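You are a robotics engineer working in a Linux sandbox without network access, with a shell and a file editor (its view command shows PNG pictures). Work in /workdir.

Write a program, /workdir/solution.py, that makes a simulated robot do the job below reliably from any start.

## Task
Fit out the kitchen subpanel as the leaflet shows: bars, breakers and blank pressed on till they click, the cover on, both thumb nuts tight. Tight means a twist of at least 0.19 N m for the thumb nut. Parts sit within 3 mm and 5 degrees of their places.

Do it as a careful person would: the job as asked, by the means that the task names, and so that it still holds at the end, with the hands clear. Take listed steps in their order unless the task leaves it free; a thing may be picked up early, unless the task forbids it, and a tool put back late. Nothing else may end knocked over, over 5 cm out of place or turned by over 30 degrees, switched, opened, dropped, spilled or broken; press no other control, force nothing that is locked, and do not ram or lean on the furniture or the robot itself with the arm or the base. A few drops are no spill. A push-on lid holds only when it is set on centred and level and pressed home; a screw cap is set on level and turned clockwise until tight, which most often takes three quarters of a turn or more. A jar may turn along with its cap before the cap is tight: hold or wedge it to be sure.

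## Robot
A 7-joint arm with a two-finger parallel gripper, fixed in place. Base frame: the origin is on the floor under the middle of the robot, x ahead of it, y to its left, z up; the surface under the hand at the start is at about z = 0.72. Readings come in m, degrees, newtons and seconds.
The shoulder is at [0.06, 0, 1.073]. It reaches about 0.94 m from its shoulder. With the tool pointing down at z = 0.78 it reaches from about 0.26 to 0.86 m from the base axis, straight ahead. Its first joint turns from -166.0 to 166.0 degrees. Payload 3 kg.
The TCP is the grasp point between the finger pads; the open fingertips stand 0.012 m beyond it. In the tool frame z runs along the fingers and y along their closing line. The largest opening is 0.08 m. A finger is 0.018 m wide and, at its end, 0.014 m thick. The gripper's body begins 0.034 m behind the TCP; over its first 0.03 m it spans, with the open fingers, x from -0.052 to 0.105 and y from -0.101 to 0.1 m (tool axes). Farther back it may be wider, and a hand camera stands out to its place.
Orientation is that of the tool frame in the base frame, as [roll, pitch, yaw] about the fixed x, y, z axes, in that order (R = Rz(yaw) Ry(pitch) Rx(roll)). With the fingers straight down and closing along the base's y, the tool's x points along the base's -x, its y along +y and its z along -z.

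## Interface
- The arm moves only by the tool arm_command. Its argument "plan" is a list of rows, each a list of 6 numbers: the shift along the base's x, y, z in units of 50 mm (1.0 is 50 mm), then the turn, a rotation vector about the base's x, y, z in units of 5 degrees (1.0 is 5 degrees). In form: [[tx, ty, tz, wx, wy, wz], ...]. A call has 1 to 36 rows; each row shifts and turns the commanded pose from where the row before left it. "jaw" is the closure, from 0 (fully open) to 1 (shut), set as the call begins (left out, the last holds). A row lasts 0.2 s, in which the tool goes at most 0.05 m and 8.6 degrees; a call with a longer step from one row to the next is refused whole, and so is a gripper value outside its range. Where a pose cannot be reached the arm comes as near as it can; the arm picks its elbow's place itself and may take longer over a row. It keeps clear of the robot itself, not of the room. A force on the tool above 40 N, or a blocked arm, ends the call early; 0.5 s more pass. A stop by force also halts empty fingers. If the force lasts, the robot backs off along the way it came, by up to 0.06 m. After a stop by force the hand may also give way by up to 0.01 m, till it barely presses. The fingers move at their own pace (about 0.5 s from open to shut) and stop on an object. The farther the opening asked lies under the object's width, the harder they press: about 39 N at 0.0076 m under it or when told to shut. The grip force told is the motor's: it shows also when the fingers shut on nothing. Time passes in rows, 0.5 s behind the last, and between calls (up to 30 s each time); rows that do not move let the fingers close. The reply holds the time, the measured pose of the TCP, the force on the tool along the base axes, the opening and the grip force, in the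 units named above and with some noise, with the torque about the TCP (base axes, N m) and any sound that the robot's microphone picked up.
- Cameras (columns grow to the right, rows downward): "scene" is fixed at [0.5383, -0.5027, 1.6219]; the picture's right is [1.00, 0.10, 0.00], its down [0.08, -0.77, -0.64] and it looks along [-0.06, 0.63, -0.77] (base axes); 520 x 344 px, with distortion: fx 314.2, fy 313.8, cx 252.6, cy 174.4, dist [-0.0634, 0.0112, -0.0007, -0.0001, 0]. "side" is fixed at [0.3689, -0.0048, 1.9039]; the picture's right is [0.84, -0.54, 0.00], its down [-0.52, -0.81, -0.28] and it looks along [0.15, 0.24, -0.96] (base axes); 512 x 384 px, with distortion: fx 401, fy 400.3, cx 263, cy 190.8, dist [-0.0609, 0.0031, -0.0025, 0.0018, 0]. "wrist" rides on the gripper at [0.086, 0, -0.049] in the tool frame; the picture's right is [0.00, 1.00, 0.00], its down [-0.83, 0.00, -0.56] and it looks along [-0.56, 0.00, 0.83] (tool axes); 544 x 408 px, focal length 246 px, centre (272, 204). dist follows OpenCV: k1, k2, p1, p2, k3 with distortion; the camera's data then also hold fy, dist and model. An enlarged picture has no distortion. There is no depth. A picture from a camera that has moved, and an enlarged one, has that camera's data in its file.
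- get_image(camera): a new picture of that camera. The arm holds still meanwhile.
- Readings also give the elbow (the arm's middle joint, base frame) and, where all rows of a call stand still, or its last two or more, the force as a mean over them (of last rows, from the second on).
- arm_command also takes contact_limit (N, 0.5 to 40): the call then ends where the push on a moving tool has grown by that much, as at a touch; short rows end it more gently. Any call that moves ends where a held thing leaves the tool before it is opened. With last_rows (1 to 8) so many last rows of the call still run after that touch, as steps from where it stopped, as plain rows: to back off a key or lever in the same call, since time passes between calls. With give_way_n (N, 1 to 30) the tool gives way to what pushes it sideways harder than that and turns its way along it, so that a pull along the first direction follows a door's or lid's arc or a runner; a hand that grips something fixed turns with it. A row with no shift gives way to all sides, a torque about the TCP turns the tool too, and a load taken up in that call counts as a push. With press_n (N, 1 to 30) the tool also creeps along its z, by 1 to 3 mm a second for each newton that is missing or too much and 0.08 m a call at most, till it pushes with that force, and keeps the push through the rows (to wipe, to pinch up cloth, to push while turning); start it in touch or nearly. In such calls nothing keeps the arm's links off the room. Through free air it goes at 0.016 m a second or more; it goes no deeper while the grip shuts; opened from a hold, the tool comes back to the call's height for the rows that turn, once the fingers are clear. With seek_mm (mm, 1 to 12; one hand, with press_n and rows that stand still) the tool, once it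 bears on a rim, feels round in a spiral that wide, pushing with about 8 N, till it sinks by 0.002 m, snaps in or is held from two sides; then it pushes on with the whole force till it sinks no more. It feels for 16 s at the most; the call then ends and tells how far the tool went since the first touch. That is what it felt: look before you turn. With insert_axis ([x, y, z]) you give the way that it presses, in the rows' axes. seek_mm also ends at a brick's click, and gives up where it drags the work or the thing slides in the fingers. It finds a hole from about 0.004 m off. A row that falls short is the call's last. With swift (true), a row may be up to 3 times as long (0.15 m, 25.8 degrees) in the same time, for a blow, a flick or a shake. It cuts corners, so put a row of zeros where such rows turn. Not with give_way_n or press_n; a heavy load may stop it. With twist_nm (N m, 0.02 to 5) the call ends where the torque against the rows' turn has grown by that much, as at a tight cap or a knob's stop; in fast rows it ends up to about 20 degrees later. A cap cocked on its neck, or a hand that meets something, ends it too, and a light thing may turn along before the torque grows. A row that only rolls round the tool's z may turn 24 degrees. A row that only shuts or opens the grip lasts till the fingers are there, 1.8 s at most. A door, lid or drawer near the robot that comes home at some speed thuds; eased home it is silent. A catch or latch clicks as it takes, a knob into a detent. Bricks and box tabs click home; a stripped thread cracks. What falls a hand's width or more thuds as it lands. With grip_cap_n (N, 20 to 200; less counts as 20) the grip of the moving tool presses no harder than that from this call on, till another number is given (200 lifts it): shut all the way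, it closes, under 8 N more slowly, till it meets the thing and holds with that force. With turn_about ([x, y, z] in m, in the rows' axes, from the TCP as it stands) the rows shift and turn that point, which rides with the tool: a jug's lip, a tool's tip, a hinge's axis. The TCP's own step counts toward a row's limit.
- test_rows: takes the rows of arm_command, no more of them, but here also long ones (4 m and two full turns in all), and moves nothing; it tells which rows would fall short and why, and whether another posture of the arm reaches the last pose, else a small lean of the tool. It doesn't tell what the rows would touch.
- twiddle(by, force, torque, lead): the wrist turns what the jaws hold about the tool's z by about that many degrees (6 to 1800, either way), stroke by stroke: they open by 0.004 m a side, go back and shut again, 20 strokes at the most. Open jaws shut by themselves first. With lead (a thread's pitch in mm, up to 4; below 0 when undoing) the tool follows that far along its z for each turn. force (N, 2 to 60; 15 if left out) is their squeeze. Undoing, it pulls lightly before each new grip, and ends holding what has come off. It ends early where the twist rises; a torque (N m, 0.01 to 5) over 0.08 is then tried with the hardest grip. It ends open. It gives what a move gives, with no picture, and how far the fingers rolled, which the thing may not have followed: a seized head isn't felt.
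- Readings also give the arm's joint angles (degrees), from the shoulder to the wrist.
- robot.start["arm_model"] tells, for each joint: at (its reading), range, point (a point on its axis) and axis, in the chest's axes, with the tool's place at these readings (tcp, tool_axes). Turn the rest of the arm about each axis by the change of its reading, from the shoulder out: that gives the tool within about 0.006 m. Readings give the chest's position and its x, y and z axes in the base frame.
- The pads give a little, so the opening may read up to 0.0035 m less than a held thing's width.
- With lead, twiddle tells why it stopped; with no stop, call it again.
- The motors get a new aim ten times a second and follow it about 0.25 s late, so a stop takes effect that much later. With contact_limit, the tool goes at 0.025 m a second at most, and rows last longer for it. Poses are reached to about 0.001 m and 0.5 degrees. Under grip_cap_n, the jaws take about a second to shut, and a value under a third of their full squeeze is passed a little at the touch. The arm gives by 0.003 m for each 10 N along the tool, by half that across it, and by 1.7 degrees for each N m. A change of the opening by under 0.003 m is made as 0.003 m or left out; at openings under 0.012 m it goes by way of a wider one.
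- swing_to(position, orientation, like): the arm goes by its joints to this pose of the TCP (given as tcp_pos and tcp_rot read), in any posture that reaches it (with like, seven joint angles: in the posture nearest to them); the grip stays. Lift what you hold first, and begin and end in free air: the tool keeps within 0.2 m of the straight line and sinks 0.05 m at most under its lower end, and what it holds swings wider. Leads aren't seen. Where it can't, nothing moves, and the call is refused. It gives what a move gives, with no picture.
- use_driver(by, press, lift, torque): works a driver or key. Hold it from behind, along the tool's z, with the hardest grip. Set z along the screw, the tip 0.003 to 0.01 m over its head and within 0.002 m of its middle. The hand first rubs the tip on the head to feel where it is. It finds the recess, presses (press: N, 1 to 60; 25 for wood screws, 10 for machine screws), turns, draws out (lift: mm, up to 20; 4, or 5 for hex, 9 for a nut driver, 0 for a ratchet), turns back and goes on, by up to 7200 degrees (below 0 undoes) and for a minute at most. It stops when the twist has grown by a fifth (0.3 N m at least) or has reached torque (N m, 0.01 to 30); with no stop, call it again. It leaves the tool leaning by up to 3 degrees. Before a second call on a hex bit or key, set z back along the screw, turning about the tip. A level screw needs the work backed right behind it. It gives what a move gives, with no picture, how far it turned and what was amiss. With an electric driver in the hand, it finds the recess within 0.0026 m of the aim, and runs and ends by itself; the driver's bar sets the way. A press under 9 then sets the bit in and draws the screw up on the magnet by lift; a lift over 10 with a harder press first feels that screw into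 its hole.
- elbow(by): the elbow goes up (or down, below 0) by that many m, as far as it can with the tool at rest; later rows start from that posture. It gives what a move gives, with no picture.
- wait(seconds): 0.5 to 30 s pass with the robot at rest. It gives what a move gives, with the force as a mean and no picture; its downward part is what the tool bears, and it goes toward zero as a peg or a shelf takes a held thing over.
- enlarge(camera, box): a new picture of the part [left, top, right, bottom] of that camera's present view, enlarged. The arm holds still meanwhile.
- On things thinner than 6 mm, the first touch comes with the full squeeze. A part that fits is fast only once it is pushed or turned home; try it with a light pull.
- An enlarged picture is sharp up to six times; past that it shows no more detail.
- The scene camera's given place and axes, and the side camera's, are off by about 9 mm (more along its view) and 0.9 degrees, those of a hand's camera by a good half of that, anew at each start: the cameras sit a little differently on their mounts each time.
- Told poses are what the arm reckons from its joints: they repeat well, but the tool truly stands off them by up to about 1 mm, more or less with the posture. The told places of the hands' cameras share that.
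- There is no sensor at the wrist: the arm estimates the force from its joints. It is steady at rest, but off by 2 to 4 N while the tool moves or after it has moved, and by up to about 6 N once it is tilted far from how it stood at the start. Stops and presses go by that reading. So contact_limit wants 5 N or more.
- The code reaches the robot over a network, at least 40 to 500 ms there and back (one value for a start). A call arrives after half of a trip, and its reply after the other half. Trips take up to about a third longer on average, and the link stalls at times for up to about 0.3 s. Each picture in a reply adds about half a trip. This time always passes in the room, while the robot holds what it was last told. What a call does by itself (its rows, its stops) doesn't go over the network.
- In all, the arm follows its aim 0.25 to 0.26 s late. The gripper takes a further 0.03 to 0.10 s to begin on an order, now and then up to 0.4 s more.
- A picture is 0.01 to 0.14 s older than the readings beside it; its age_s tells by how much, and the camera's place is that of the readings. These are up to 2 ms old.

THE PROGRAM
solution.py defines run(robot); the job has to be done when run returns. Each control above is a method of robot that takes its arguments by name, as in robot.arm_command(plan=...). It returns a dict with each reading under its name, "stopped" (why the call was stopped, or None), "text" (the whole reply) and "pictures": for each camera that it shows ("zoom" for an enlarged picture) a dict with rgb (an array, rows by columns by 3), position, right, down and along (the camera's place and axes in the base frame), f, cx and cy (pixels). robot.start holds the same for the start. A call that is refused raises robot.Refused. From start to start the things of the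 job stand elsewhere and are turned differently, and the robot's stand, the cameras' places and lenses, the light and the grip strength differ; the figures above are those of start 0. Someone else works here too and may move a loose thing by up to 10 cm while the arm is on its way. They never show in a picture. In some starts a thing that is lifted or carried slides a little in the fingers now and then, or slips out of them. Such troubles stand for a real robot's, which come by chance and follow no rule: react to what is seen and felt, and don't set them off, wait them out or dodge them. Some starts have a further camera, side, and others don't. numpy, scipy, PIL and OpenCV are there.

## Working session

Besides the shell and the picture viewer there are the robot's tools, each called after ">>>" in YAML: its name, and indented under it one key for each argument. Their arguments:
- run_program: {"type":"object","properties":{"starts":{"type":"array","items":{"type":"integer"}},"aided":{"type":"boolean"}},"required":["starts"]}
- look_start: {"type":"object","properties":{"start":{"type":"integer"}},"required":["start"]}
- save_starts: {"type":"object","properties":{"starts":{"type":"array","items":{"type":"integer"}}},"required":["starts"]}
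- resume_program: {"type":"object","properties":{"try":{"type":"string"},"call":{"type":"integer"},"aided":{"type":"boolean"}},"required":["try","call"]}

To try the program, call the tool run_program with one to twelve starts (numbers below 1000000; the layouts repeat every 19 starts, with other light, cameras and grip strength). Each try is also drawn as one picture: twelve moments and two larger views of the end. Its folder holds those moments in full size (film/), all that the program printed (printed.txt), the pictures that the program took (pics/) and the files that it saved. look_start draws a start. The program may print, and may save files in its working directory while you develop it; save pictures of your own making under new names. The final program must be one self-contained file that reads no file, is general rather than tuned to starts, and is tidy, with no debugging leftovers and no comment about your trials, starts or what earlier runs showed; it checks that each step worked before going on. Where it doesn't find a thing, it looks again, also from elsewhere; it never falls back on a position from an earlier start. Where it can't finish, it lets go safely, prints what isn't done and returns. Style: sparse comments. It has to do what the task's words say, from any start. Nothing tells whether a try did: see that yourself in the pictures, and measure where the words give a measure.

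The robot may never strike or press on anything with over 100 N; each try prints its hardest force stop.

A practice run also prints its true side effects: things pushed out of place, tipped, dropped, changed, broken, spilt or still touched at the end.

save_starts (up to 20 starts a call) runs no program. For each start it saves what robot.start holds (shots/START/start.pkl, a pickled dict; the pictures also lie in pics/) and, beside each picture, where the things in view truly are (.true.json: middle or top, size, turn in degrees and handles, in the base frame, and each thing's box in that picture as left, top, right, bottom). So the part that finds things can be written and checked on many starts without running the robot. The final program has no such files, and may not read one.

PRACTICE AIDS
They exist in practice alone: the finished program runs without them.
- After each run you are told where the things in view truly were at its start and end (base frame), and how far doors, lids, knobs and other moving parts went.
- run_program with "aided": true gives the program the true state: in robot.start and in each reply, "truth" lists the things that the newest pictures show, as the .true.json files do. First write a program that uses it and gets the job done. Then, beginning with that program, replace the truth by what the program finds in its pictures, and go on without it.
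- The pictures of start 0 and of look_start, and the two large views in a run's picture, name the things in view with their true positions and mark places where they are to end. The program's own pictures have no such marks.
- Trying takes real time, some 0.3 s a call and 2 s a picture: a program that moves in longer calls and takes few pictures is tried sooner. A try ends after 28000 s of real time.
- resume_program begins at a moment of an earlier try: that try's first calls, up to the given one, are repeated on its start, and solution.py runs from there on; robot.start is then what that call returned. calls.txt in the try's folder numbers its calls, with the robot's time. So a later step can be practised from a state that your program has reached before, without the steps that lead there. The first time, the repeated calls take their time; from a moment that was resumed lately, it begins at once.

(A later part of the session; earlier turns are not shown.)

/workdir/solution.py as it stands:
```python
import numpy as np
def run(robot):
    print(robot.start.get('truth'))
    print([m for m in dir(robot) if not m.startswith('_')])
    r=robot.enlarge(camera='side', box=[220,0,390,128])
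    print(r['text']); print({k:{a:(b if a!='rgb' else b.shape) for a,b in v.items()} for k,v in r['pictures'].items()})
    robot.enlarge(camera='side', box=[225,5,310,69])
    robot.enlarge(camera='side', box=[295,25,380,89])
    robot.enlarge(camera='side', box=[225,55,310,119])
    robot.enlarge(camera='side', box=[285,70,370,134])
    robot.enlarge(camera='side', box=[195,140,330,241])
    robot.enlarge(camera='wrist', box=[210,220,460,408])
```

View /workdir/runs/003_start0/film.png

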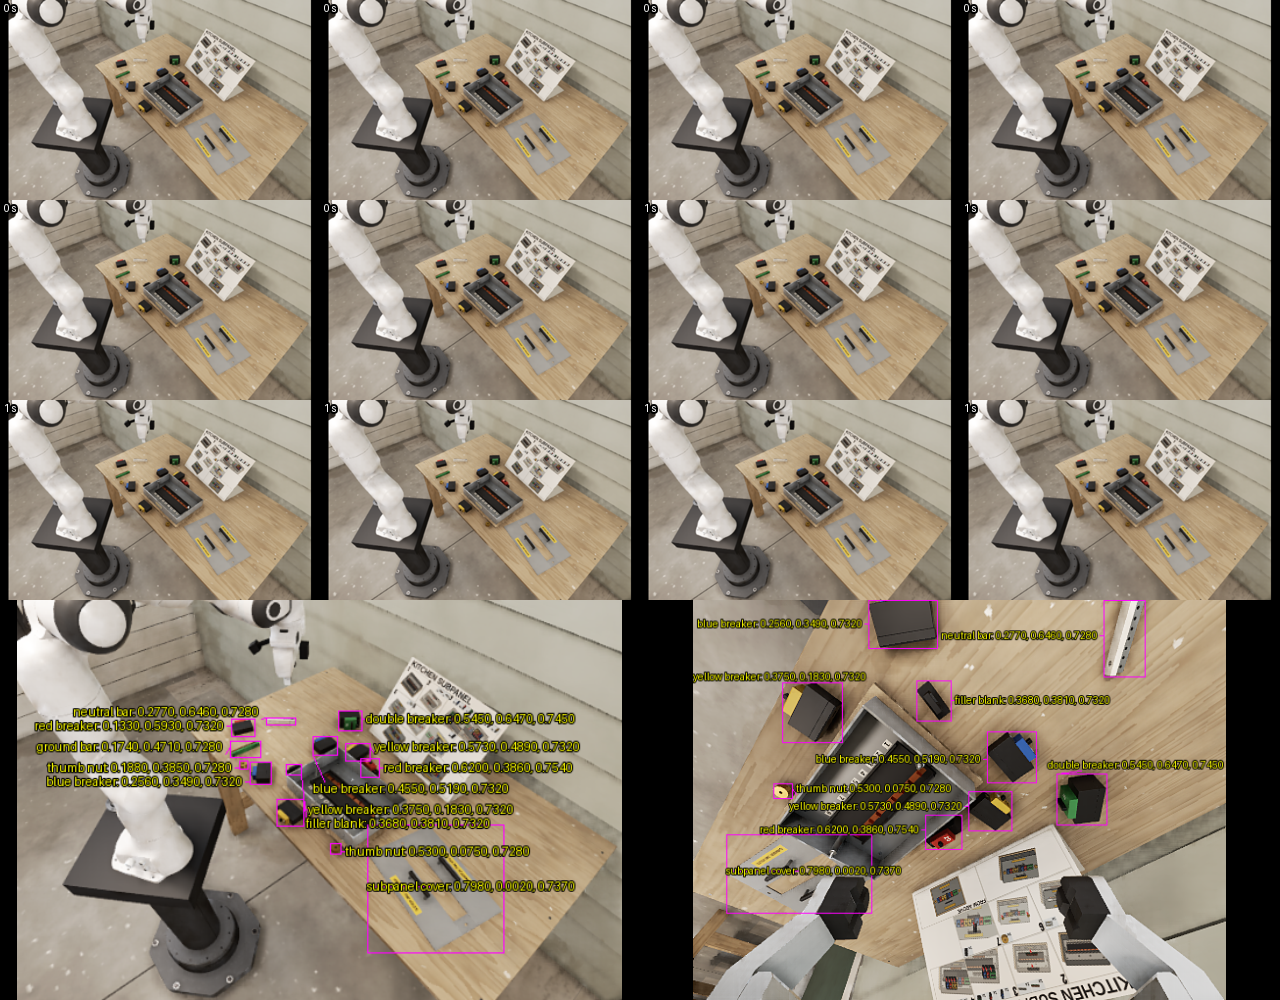

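```bash
cd /workdir; mkdir -p v; cat > mont.py <<'E'
import sys,cv2,numpy as np
def mont(files,out,cols=2,scale=1.0):
    ims=[cv2.imread(f) if isinstance(f,str) else f for f in files]
    ims=[cv2.resize(i,None,fx=scale,fy=scale,interpolation=cv2.INTER_CUBIC if scale>1 else cv2.INTER_AREA) for i in ims]
    h=max(i.shape[0] for i in ims); w=max(i.shape[1] for i in ims)
    rows=(len(ims)+cols-1)//cols
    M=np.zeros((rows*h,cols*w,3),np.uint8)
    for k,i in enumerate(ims):
        M[k//cols*h:k//cols*h+i.shape[0],k%cols*w:k%cols*w+i.shape[1]]=i
    cv2.imwrite(out,M)
if __name__=='__main__':
    mont(sys.argv[4:],sys.argv[1],int(sys.argv[2]),float(sys.argv[3]))
E
python3 mont.py v/a.png 2 1.4 runs/003_start0/pics/00{1,2,3,4,5,6}_zoom.png
```

```text
(no output)
```

View /workdir/v/a.png

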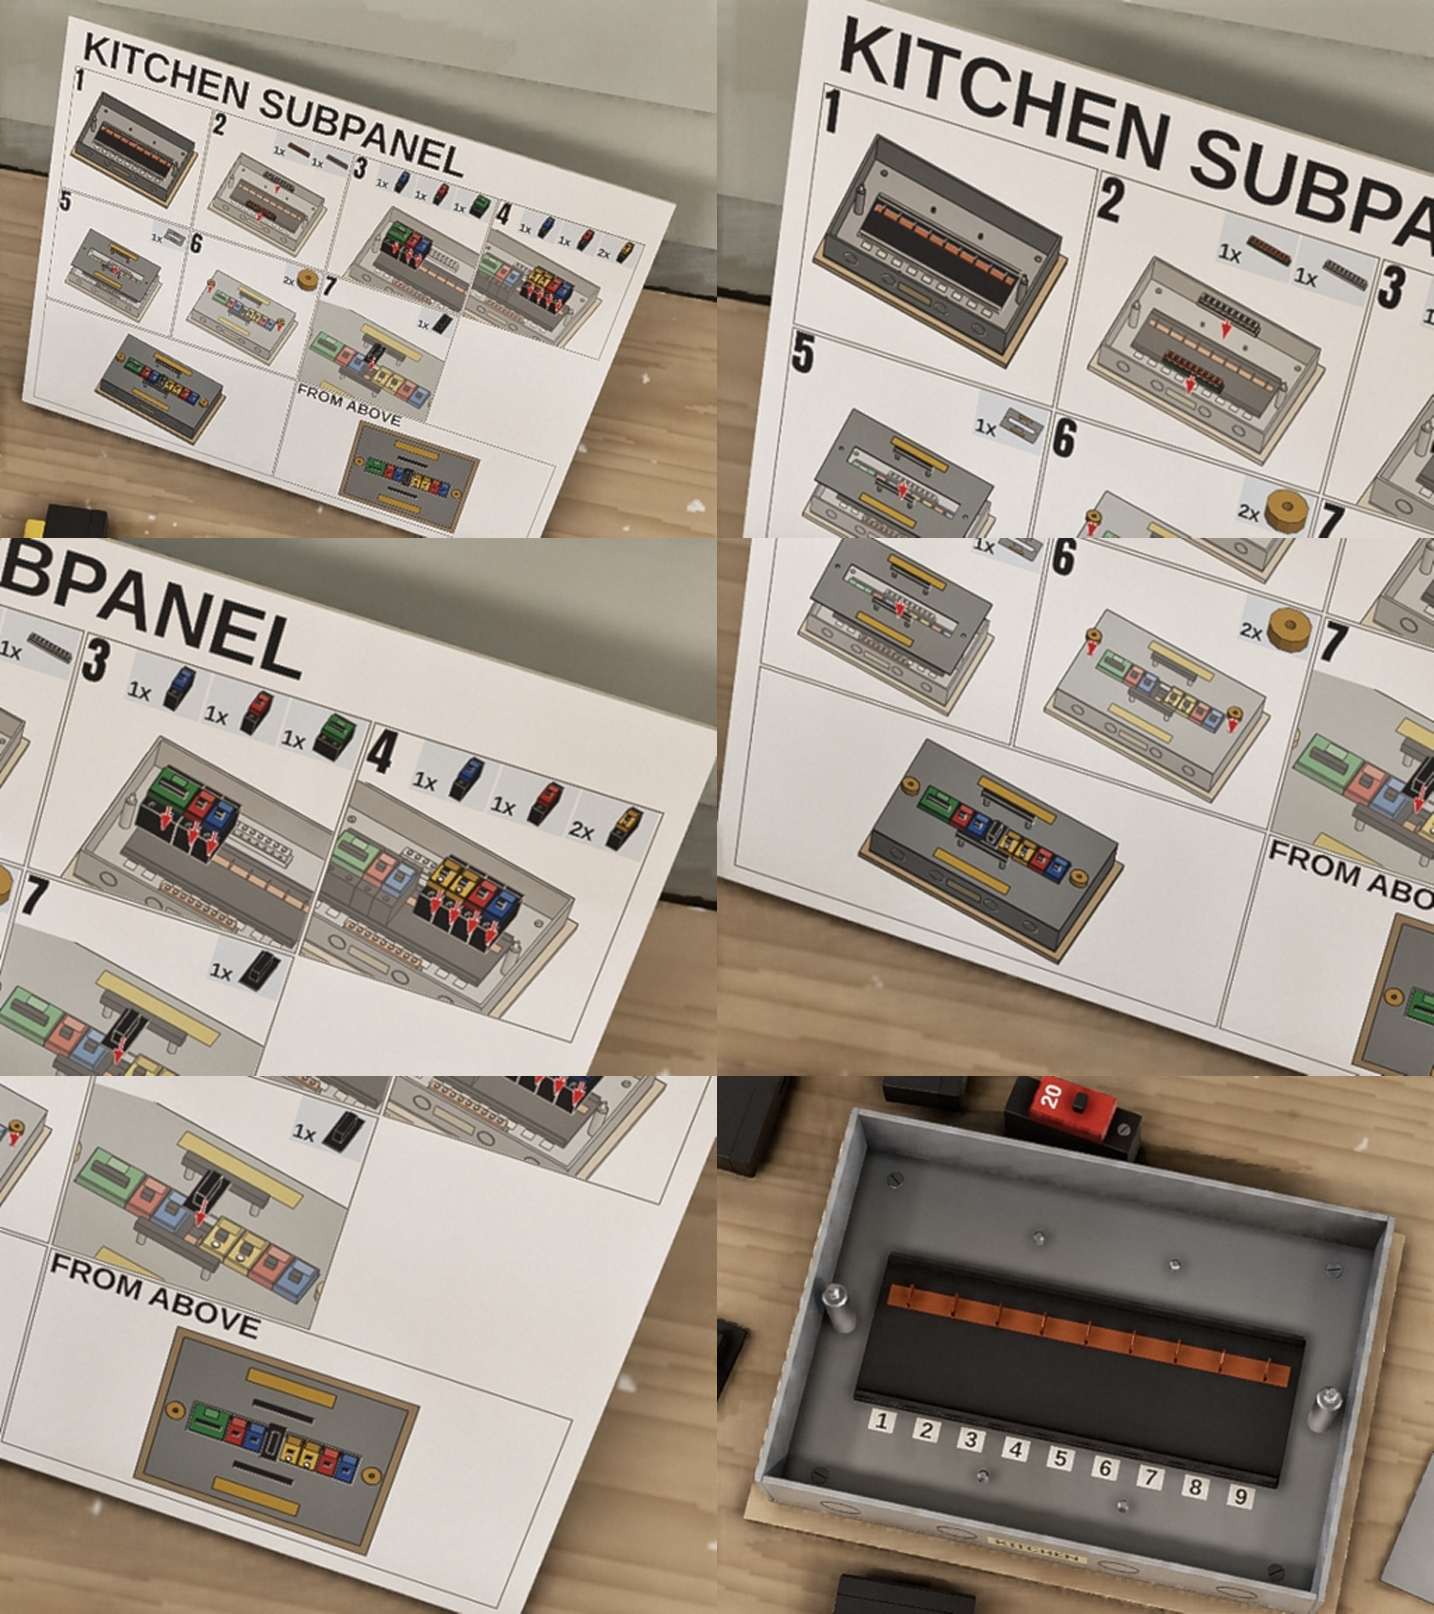

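```bash
cd /workdir; python3 - <<'E'
import pickle,cv2
from mont import mont
ims=[]
for s in range(19):
    d=pickle.load(open(f'shots/{s}/start.pkl','rb'))
    im=d['pictures']['scene']['rgb'][:,:,::-1].copy()
    cv2.putText(im,str(s),(5,20),0,0.7,(0,255,255),2)
    ims.append(im)
    print(s,{k:(v['rgb'].shape,round(v['f']),v['position'].round(2)) for k,v in d['pictures'].items()})
mont(ims,'v/a.png',4,0.9)
E
```

```text
0 {'scene': ((344, 520, 3), 314, array([ 0.54, -0.5 ,  1.62])), 'wrist': ((408, 544, 3), 246, array([0.28, 0.42, 1.12])), 'side': ((384, 512, 3), 401, array([ 0.37, -0.  ,  1.9 ]))}
1 {'scene': ((344, 520, 3), 329, array([0.08, 0.85, 1.5 ])), 'wrist': ((408, 544, 3), 246, array([ 0.39, -0.18,  1.13])), 'side': ((384, 512, 3), 292, array([0.28, 0.41, 1.87]))}
2 {'scene': ((344, 520, 3), 333, array([ 0.15, -0.42,  1.74])), 'wrist': ((408, 544, 3), 246, array([0.25, 0.44, 1.1 ])), 'side': ((384, 512, 3), 424, array([0.76, 0.24, 1.91]))}
3 {'scene': ((344, 520, 3), 304, array([0.78, 0.41, 1.55])), 'wrist': ((408, 544, 3), 246, array([ 0.17, -0.29,  1.1 ])), 'side': ((384, 512, 3), 388, array([ 0.18, -0.06,  1.88]))}
4 {'scene': ((344, 520, 3), 449, array([ 0.08, -0.52,  1.98])), 'wrist': ((408, 544, 3), 246, array([0.26, 0.44, 1.09])), 'side': ((384, 512, 3), 440, array([0.29, 0.22, 1.87]))}
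5 {'scene': ((344, 520, 3), 350, array([ 0.44, -0.31,  1.67])), 'wrist': ((408, 544, 3), 246, array([0.15, 0.51, 1.13])), 'side': ((384, 512, 3), 301, array([0.57, 0.23, 1.91]))}
6 {'scene': ((344, 520, 3), 449, array([ 0.97, -0.93,  1.59])), 'wrist': ((408, 544, 3), 246, array([0.09, 0.48, 1.07])), 'side': ((384, 512, 3), 426, array([ 0.42, -0.02,  1.95]))}
7 {'scene': ((344, 520, 3), 361, array([-0.18,  0.39,  1.62])), 'wrist': ((408, 544, 3), 246, array([0.38, 0.2 , 1.13])), 'side': ((384, 512, 3), 426, array([0.67, 0.48, 1.9 ]))}
8 {'scene': ((344, 520, 3), 418, array([ 0.84, -0.72,  1.77])), 'wrist': ((408, 544, 3), 246, array([0.02, 0.49, 1.11])), 'side': ((384, 512, 3), 433, array([0.35, 0.17, 1.95]))}
9 {'scene': ((344, 520, 3), 429, array([ 0.83, -0.63,  1.96])), 'wrist': ((408, 544, 3), 246, array([0.31, 0.4 , 1.06])), 'side': ((384, 512, 3), 492, array([0.2 , 0.02, 2.21]))}
10 {'scene': ((344, 520, 3), 335, array([ 0.71, -0.44,  1.42])), 'wrist': ((408, 544, 3), 246, array([0.13, 0.48, 1.09])), 'side': ((384, 512, 3), 344, array([ 0.43, -0.03,  1.84]))}
11 {'scene': ((344, 520, 3), 348, array([ 0.55, -0.55,  1.52])), 'wrist': ((408, 544, 3), 246, array([0.  , 0.49, 1.11])), 'side': ((384, 512, 3), 426, array([0.3 , 0.01, 1.93]))}
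12 {'scene': ((344, 520, 3), 371, array([-0.4 ,  0.4 ,  1.52])), 'wrist': ((408, 544, 3), 246, array([0.32, 0.23, 1.12])), 'side': ((384, 512, 3), 492, array([ 0.18, -0.03,  2.21]))}
13 {'scene': ((344, 520, 3), 324, array([-0.29,  0.58,  1.56])), 'wrist': ((408, 544, 3), 246, array([0.45, 0.02, 1.1 ])), 'side': ((384, 512, 3), 381, array([0.19, 0.21, 1.92]))}
14 {'scene': ((344, 520, 3), 449, array([0.64, 0.87, 1.75])), 'wrist': ((408, 544, 3), 246, array([ 0.41, -0.13,  1.14])), 'side': ((384, 512, 3), 492, array([0.38, 0.26, 2.22]))}
15 {'scene': ((344, 520, 3), 318, array([0.3 , 0.99, 1.41])), 'wrist': ((408, 544, 3), 246, array([0.26, 0.44, 1.1 ])), 'side': ((384, 512, 3), 343, array([ 0.35, -0.01,  1.9 ]))}
16 {'scene': ((344, 520, 3), 346, array([ 0.47, -0.37,  1.47])), 'wrist': ((408, 544, 3), 246, array([-0.  ,  0.53,  1.07])), 'side': ((384, 512, 3), 357, array([-0.05,  0.45,  1.83]))}
17 {'scene': ((344, 520, 3), 449, array([-0.46,  1.2 ,  1.79])), 'wrist': ((408, 544, 3), 246, array([ 0.29, -0.06,  1.12])), 'side': ((384, 512, 3), 443, array([0.76, 0.32, 2.25]))}
18 {'scene': ((344, 520, 3), 346, array([ 0.09, -0.72,  1.58])), 'wrist': ((408, 544, 3), 246, array([0.29, 0.42, 1.06])), 'side': ((384, 512, 3), 455, array([ 0.19, -0.21,  1.92]))}
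```

View /workdir/v/a.png

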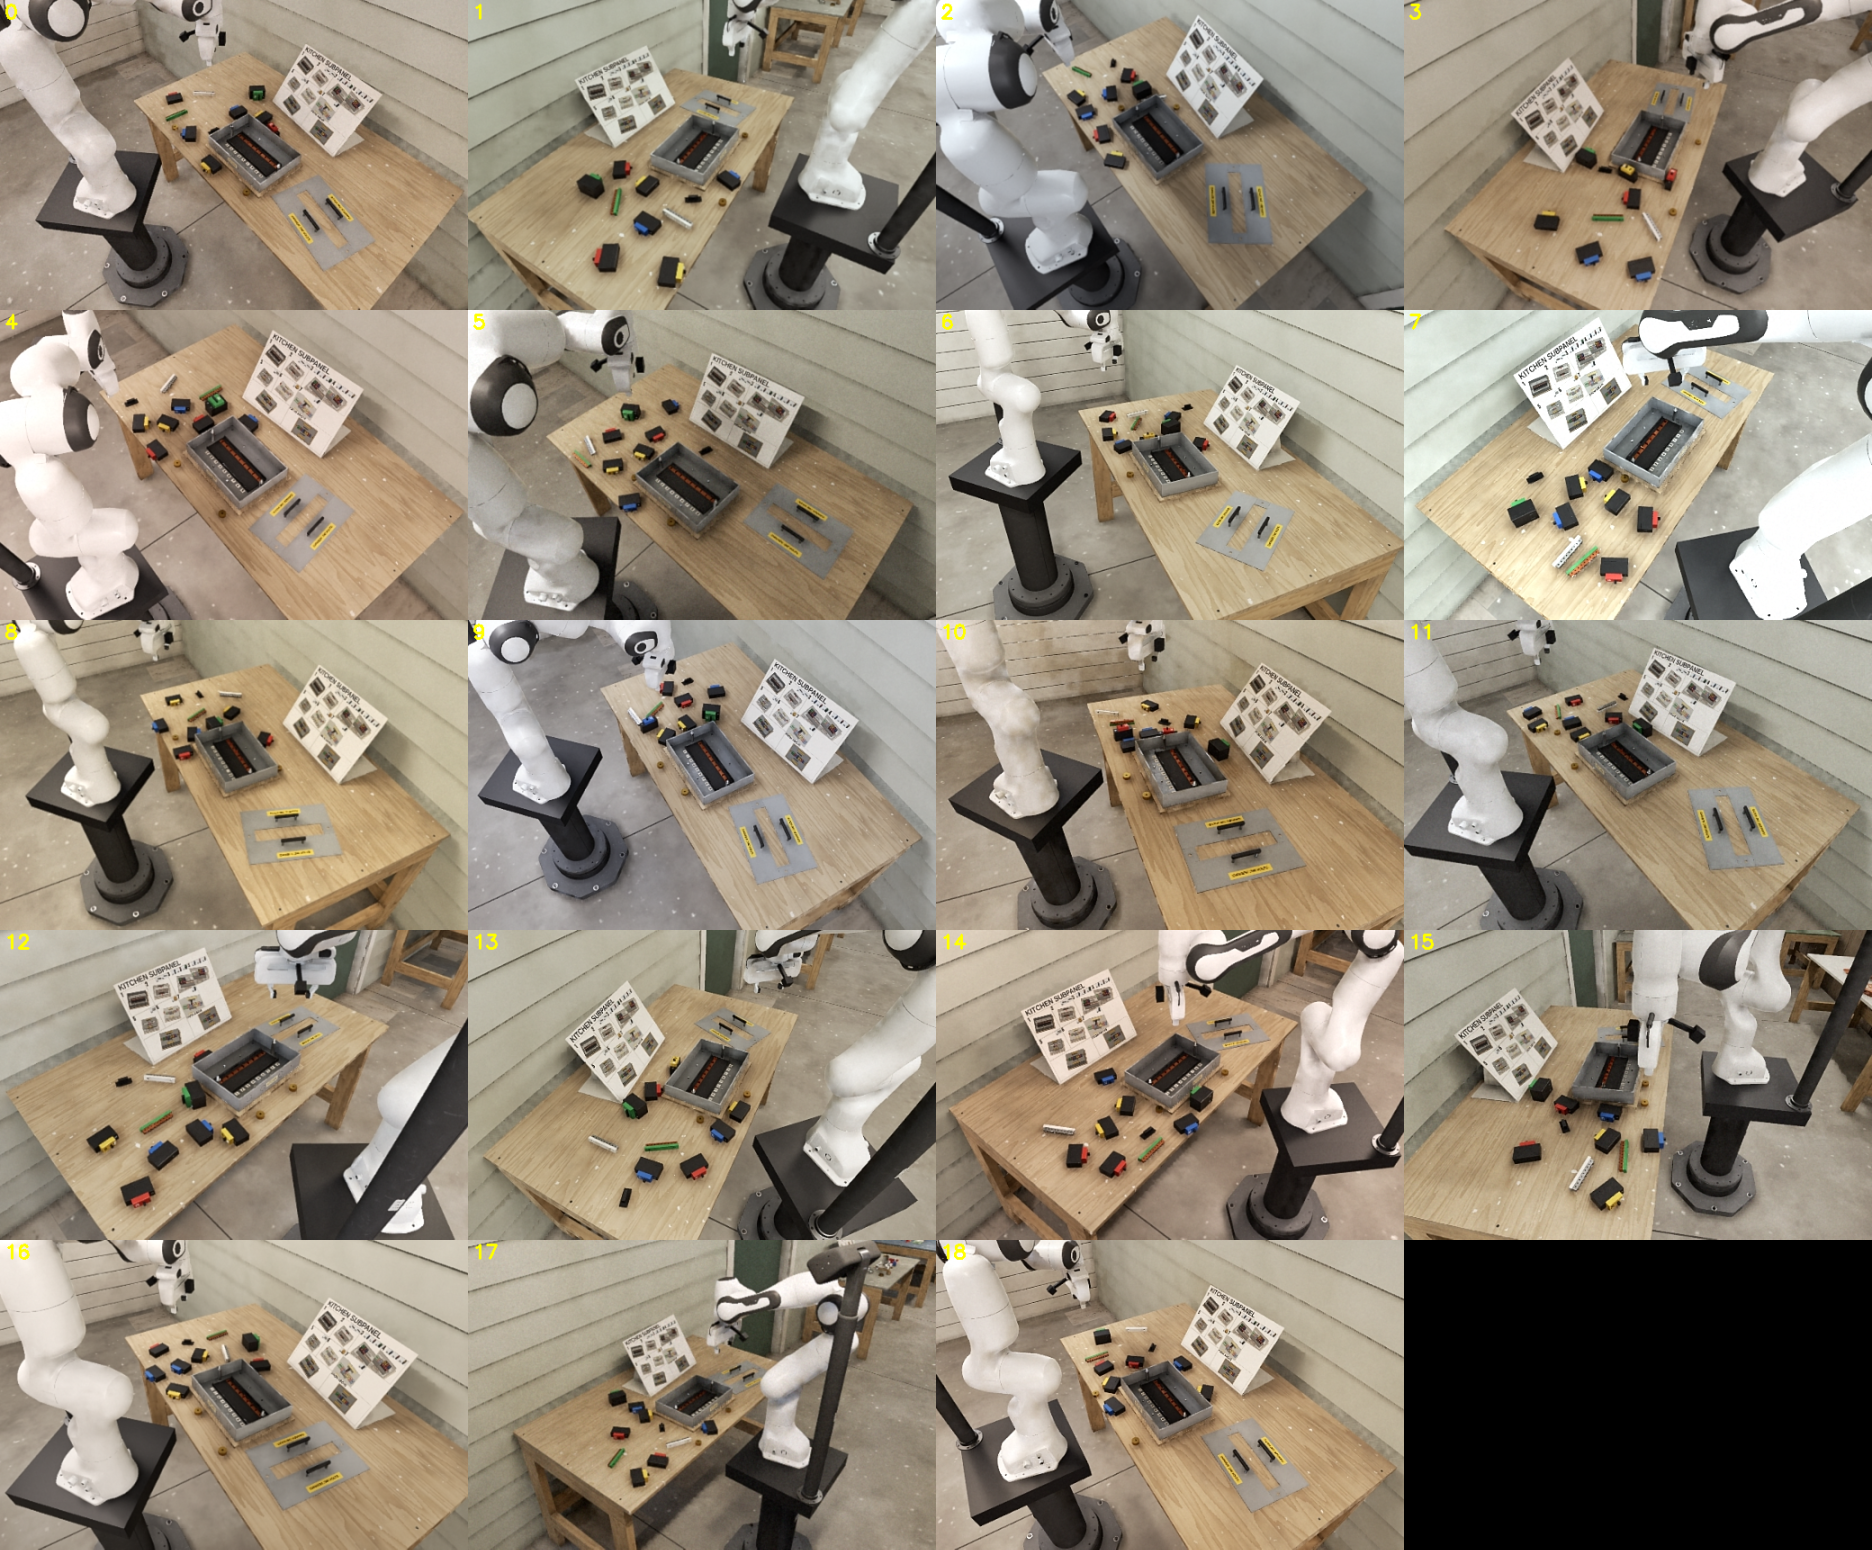

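```bash
cd /workdir; cat > devlib.py <<'E'
import numpy as np, pickle, time
from scipy.spatial.transform import Rotation as Rot
def Rm(rpy): return Rot.from_euler('xyz',rpy,degrees=True).as_matrix()
def rz(a): return Rot.from_euler('z',a,degrees=True).as_matrix()
def ry(a): return Rot.from_euler('y',a,degrees=True).as_matrix()
def rx(a): return Rot.from_euler('x',a,degrees=True).as_matrix()
DOWN=np.diag([-1.,1,-1])
class Dev:
    def __init__(s,robot):
        s.r=robot; s.last=robot.start; s.log=[]
    def pose(s): return np.array(s.last['tcp_pos']),Rm(s.last['tcp_rot'])
    def move(s,p,R=None,step=0.04,astep=8,**k):
        p0,R0=s.pose()
        if R is None: R=R0
        d=np.array(p)-p0; w=Rot.from_matrix(R@R0.T).as_rotvec(degrees=True)
        n=int(max(1,np.ceil(np.linalg.norm(d)/step),np.ceil(np.linalg.norm(w)/astep)))
        rows=[list(d/n/0.05)+list(w/n/5)]*n
        while rows:
            s.last=s.r.arm_command(plan=rows[:36],**k); rows=rows[36:]
            if s.last['stopped']: print('STOP',s.last['stopped']); break
        p1,R1=s.pose()
        e=np.linalg.norm(p1-p)
        if e>0.003: print('short',np.round(p,4),p1,s.last['text'][-300:])
        return s.last
    def jaw(s,gap,n=3,**k):
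        s.last=s.r.arm_command(plan=[[0]*6]*n,jaw=float(np.clip(1-gap/0.08,0,1)),**k); return s.last
    def shot(s,tag,box=None):
        r=s.r.get_image(camera='wrist') if box is None else s.r.enlarge(camera='wrist',box=[int(b) for b in box])
        pic=list(r['pictures'].values())[0]
        s.log.append(dict(tag=tag,pic=pic,tcp_pos=s.last['tcp_pos'],tcp_rot=s.last['tcp_rot'],gap=s.last['finger_gap'],q=s.last.get('joint angles'),truth=r.get('truth')))
        return r
    def look(s,target,dist,yaw,tilt=0):
        R=rz(yaw)@ry(tilt)@DOWN
        al=R@np.array([-0.56,0,0.83]); al/=np.linalg.norm(al)
        p=np.array(target)-dist*al-R@np.array([0.086,0,-0.049])
        return s.move(p,R)
    def zoom(s,tag,z,c=(272,204)):
        w,h=272/z,204/z
        return s.shot(tag,[c[0]-w,c[1]-h,c[0]+w,c[1]+h])
    def save(s,name='log.pkl'): pickle.dump(s.log,open(name,'wb'))
E
cat > exp1.py <<'E'
def run(robot):
    d=Dev(robot)
    r=d.move([0.3662,0.40,1.07]); print(r['text']); print(r.keys(), list(r['pictures']))
    r=d.shot('first'); print(r['text'], r.keys())
    d.look([0.52,0.27,0.74],0.36,30,25); d.shot('panel'); d.zoom('panelz',1.7)
    d.look([0.52,0.27,0.74],0.36,30,0); d.zoom('panelz',1.7)
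    d.look([0.52,0.27,0.74],0.36,-50,0); d.zoom('panelz',1.7)
    d.look([0.52,0.27,0.74],0.36,110,0); d.zoom('panelz',1.7)
    for nm,c in [('red',[0.62,0.386,0.765]),('dbl',[0.545,0.647,0.745]),('blue',[0.256,0.349,0.732]),('nbar',[0.277,0.646,0.728]),('gbar',[0.174,0.471,0.728]),('blank',[0.368,0.381,0.732]),('nut',[0.188,0.385,0.728])]:
        az=np.degrees(np.arctan2(c[1],c[0]))
        for dy in (-70,20,100):
            d.look(c,0.30,az+dy if nm not in('dbl',) else az+dy*0.5,0); d.zoom(nm,5 if nm not in ('nut','blank') else 6)
    d.save()
E
cat devlib.py exp1.py > solution.py
```

```text
(no output)
```

>>> run_program:
  starts: [0]

```text
start 0: the program ran to its end; ended at 88 s after 53 calls; force stops 0; side effects: none; picture: runs/004_start0/film.png
truly, at the start (base frame, m): subpanel cover middle [0.798, 0.002, 0.737], turned -57.0 degrees; neutral bar middle [0.277, 0.646, 0.728], turned -178.0 degrees; ground bar middle [0.174, 0.471, 0.728], turned -140.0 degrees; double breaker middle [0.545, 0.647, 0.745], turned -55.0 degrees; red breaker middle [0.62, 0.386, 0.754], turned 37.0 degrees; blue breaker middle [0.455, 0.519, 0.732], turned 157.0 degrees; yellow breaker middle [0.375, 0.183, 0.732], turned -106.0 degrees; yellow breaker middle [0.573, 0.489, 0.732], turned 165.0 degrees; red breaker middle [0.133, 0.593, 0.732], turned 142.0 degrees; blue breaker middle [0.256, 0.349, 0.732], turned -147.0 degrees; thumb nut middle [0.188, 0.385, 0.728], turned 110.0 degrees; thumb nut middle [0.53, 0.075, 0.728], turned -146.0 degrees; filler blank middle [0.368, 0.381, 0.732], turned 126.0 degrees
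truly, at the end (base frame, m): subpanel cover middle [0.798, 0.002, 0.737], turned -57.0 degrees; neutral bar middle [0.277, 0.646, 0.728], turned -178.0 degrees; ground bar middle [0.174, 0.471, 0.728], turned -140.0 degrees; double breaker middle [0.545, 0.647, 0.745], turned -55.0 degrees; red breaker middle [0.62, 0.386, 0.754], turned 37.0 degrees; blue breaker middle [0.455, 0.519, 0.732], turned 157.0 degrees; yellow breaker middle [0.375, 0.183, 0.732], turned -106.0 degrees; yellow breaker middle [0.573, 0.489, 0.732], turned 165.0 degrees; red breaker middle [0.133, 0.593, 0.732], turned 142.0 degrees; blue breaker middle [0.256, 0.349, 0.732], turned -147.0 degrees; thumb nut middle [0.188, 0.385, 0.728], turned 110.0 degrees; thumb nut middle [0.53, 0.075, 0.728], turned -146.0 degrees; filler blank middle [0.368, 0.381, 0.732], turned 126.0 degrees
t: 0.8
tcp_pos: [0.366, 0.3998, 1.0699]
tcp_rot: [180.0, 0.0, -180.0]
wrist_force: [0.3, -0.1, -0.4]
wrist_torque: [0.07, 0.11, 0.08]
finger_gap: 0.08
grip_force: 0.1
joint angles: [52.9, -7.4, -0.3, 127.3, -0.1, 60.1, 52.7]
elbow: [0.085, 0.033, 1.397]
joints allow a turn about the tool's z of: [60.0, -260.0]
chest position: [-0.0001, -0.0001, 1.0729]
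chest axes: [[1.0, 0.0, 0.0], [0.0, 1.0, 0.0001], [0.0, -0.0001, 1.0]]
dict_keys(['stopped', 'text', 't', 'tcp_pos', 'tcp_rot', 'wrist_force', 'wrist_torque', 'finger_gap', 'grip_force', 'joint angles', 'elbow', "joints allow a turn about the tool's z of", 'chest position', 'chest axes', 'pictures']) []
taken dict_keys(['stopped', 'text', 'taken', 'pictures'])
short [0.2933 0.4143 0.9317] [0.2881 0.419  0.931 ]  reach, approached as far as the arm can: row 20 (row 20: joint 2, 7 at its end (1 is at the shoulder); short by 0.003 m and 7.0 degrees)
joints allow a turn about the tool's z of: [320.0, 0.0]
chest position: [-0.0001, -0.0001, 1.0729]
chest axes: [[1.0, 0.0, 0.0], [0.0, 1.0, 0.0], [0.0, 0.0, 1.0]]
short [0.3347 0.3063 0.9317] [0.287  0.4189 0.932 ] of reach, approached as far as the arm can: row 1 (row 1: joint 2, 7 at its end (1 is at the shoulder); short by 0.009 m and 7.0 degrees)
joints allow a turn about the tool's z of: [320.0, 0.0]
chest position: [-0.0001, -0.0001, 1.0729]
chest axes: [[1.0, 0.0, 0.0], [0.0, 1.0, 0.0], [0.0, 0.0, 1.0]]
```

```bash
cd /workdir; ls runs/004_start0 runs/004_start0/pics | head -80 | tr '\n' ' '; P=runs/004_start0/pics; python3 mont.py v/a.png 2 1.5 $P/00{3,4,5,6}_zoom.png; python3 mont.py v/b.png 3 1.1 $P/0{07,08,09,10,11,12,13,14,15}_zoom.png;  python3 mont.py v/c.png 3 1.1 $P/0{16,17,18,19,20,21,22,23,24,25,26,27}_zoom.png
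```

```text
runs/004_start0: calls.txt film film.png log.pkl pics printed.txt solution.py  runs/004_start0/pics: 000_scene.json 000_scene.png 000_side.json 000_side.png 000_wrist.json 000_wrist.png 002_wrist.json 002_wrist.png 004_wrist.json 004_wrist.png 005_zoom.json 005_zoom.png 007_zoom.json 007_zoom.png 010_zoom.json 010_zoom.png 012_zoom.json 012_zoom.png 015_zoom.json 015_zoom.png 018_zoom.json 018_zoom.png 020_zoom.json 020_zoom.png 023_zoom.json 023_zoom.png 025_zoom.json 025_zoom.png 027_zoom.json 027_zoom.png 030_zoom.json 030_zoom.png 032_zoom.json 032_zoom.png 035_zoom.json 035_zoom.png 037_zoom.json 037_zoom.png 040_zoom.json 040_zoom.png 042_zoom.json 042_zoom.png 045_zoom.json 045_zoom.png 047_zoom.json 047_zoom.png 050_zoom.json 050_zoom.png 053_zoom.json 053_zoom.png 055_zoom.json 055_zoom.png 058_zoom.json 058_zoom.png 060_zoom.json 060_zoom.png 063_zoom.json 063_zoom.png 066_zoom.json 066_zoom.png [ WARN:0@0.009] global loadsave.cpp:275 findDecoder imread_('runs/004_start0/pics/003_zoom.png'): can't open/read file: check file path/integrity
[ WARN:0@0.009] global loadsave.cpp:275 findDecoder imread_('runs/004_start0/pics/004_zoom.png'): can't open/read file: check file path/integrity
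[ WARN:0@0.017] global loadsave.cpp:275 findDecoder imread_('runs/004_start0/pics/006_zoom.png'): can't open/read file: check file path/integrity
Traceback (most recent call last):
  File "/workdir/mont.py", line 12, in <module>
    mont(sys.argv[4:],sys.argv[1],int(sys.argv[2]),float(sys.argv[3]))
    ~~~~^^^^^^^^^^^^^^^^^^^^^^^^^^^^^^^^^^^^^^^^^^^^^^^^^^^^^^^^^^^^^^
  File "/workdir/mont.py", line 4, in mont
    ims=[cv2.resize(i,None,fx=scale,fy=scale,interpolation=cv2.INTER_CUBIC if scale>1 else cv2.INTER_AREA) for i in ims]
         ~~~~~~~~~~^^^^^^^^^^^^^^^^^^^^^^^^^^^^^^^^^^^^^^^^^^^^^^^^^^^^^^^^^^^^^^^^^^^^^^^^^^^^^^^^^^^^^^^
cv2.error: OpenCV(4.12.0) /io/opencv/modules/imgproc/src/resize.cpp:4208: error: (-215:Assertion failed) !ssize.empty() in function 'resize'

[ WARN:0@0.013] global loadsave.cpp:275 findDecoder imread_('runs/004_start0/pics/008_zoom.png'): can't open/read file: check file path/integrity
[ WARN:0@0.013] global loadsave.cpp:275 findDecoder imread_('runs/004_start0/pics/009_zoom.png'): can't open/read file: check file path/integrity
[ WARN:0@0.020] global loadsave.cpp:275 findDecoder imread_('runs/004_start0/pics/011_zoom.png'): can't open/read file: check file path/integrity
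[ WARN:0@0.026] global loadsave.cpp:275 findDecoder imread_('runs/004_start0/pics/013_zoom.png'): can't open/read file: check file path/integrity
[ WARN:0@0.026] global loadsave.cpp:275 findDecoder imread_('runs/004_start0/pics/014_zoom.png'): can't open/read file: check file path/integrity
Traceback (most recent call last):
  File "/workdir/mont.py", line 12, in <module>
    mont(sys.argv[4:],sys.argv[1],int(sys.argv[2]),float(sys.argv[3]))
    ~~~~^^^^^^^^^^^^^^^^^^^^^^^^^^^^^^^^^^^^^^^^^^^^^^^^^^^^^^^^^^^^^^
  File "/workdir/mont.py", line 4, in mont
    ims=[cv2.resize(i,None,fx=scale,fy=scale,interpolation=cv2.INTER_CUBIC if scale>1 else cv2.INTER_AREA) for i in ims]
         ~~~~~~~~~~^^^^^^^^^^^^^^^^^^^^^^^^^^^^^^^^^^^^^^^^^^^^^^^^^^^^^^^^^^^^^^^^^^^^^^^^^^^^^^^^^^^^^^^
cv2.error: OpenCV(4.12.0) /io/opencv/modules/imgproc/src/resize.cpp:4208: error: (-215:Assertion failed) !ssize.empty() in function 'resize'

[ WARN:0@0.008] global loadsave.cpp:275 findDecoder imread_('runs/004_start0/pics/016_zoom.png'): can't open/read file: check file path/integrity
[ WARN:0@0.008] global loadsave.cpp:275 findDecoder imread_('runs/004_start0/pics/017_zoom.png'): can't open/read file: check file path/integrity
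[ WARN:0@0.015] global loadsave.cpp:275 findDecoder imread_('runs/004_start0/pics/019_zoom.png'): can't open/read file: check file path/integrity
[ WARN:0@0.022] global loadsave.cpp:275 findDecoder imread_('runs/004_start0/pics/021_zoom.png'): can't open/read file: check file path/integrity
[ WARN:0@0.022] global loadsave.cpp:275 findDecoder imread_('runs/004_start0/pics/022_zoom.png'): can't open/read file: check file path/integrity
[ WARN:0@0.028] global loadsave.cpp:275 findDecoder imread_('runs/004_start0/pics/024_zoom.png'): can't open/read file: check file path/integrity
[ WARN:0@0.034] global loadsave.cpp:275 findDecoder imread_('runs/004_start0/pics/026_zoom.png'): can't open/read file: check file path/integrity
Traceback (most recent call last):
  File "/workdir/mont.py", line 12, in <module>
    mont(sys.argv[4:],sys.argv[1],int(sys.argv[2]),float(sys.argv[3]))
    ~~~~^^^^^^^^^^^^^^^^^^^^^^^^^^^^^^^^^^^^^^^^^^^^^^^^^^^^^^^^^^^^^^
  File "/workdir/mont.py", line 4, in mont
    ims=[cv2.resize(i,None,fx=scale,fy=scale,interpolation=cv2.INTER_CUBIC if scale>1 else cv2.INTER_AREA) for i in ims]
         ~~~~~~~~~~^^^^^^^^^^^^^^^^^^^^^^^^^^^^^^^^^^^^^^^^^^^^^^^^^^^^^^^^^^^^^^^^^^^^^^^^^^^^^^^^^^^^^^^
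cv2.error: OpenCV(4.12.0) /io/opencv/modules/imgproc/src/resize.cpp:4208: error: (-215:Assertion failed) !ssize.empty() in function 'resize'
```

View /workdir/v/a.png

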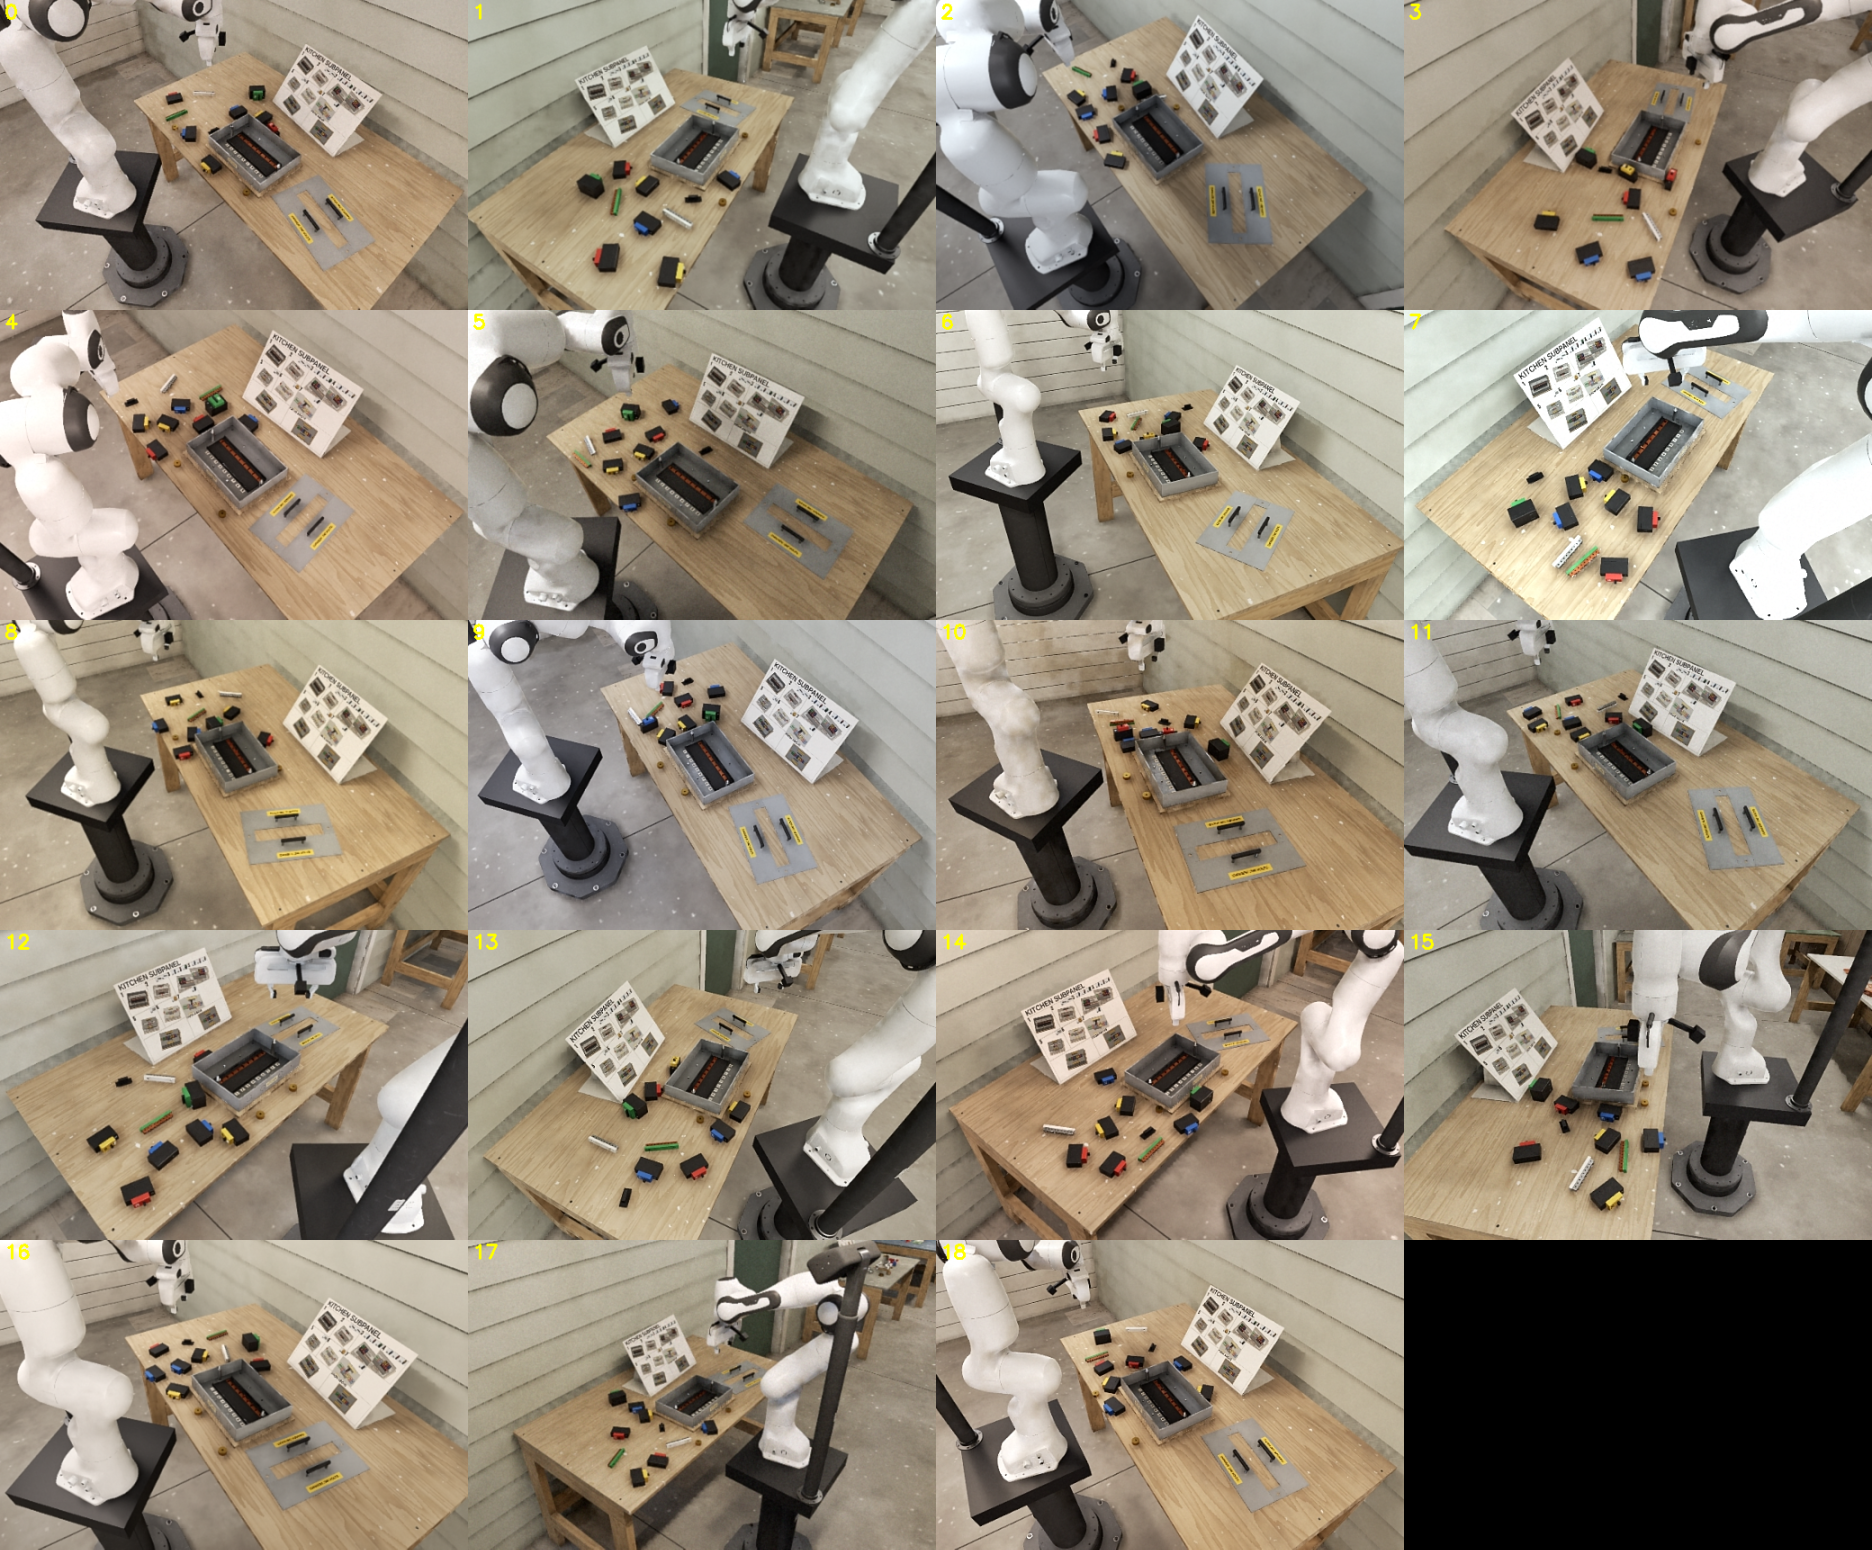

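View /workdir/v/b.png

```text
The path /workdir/v/b.png does not exist. Please provide a valid path.
```

View /workdir/v/c.png

```text
The path /workdir/v/c.png does not exist. Please provide a valid path.
```

```bash
cd /workdir; cat > show.py <<'E'
import sys,pickle,cv2
from mont import mont
run,out,cols,scale=sys.argv[1:5]
L=pickle.load(open(f'runs/{run}/log.pkl','rb'))
idx=eval(sys.argv[5]) if len(sys.argv)>5 else range(len(L))
ims=[]
for i in idx:
    im=L[i]['pic']['rgb'][:,:,::-1].copy(); cv2.putText(im,f"{i} {L[i]['tag']}",(3,14),0,0.5,(0,255,255),1); ims.append(im)
mont(ims,'v/'+out+'.png',int(cols),float(scale))
E
rm v/*; python3 show.py 004_start0 a 2 1.3 "range(2,6)"; python3 show.py 004_start0 b 3 1 "range(6,15)"; python3 show.py 004_start0 c 3 1 "range(15,27)"
```

```text
(no output)
```

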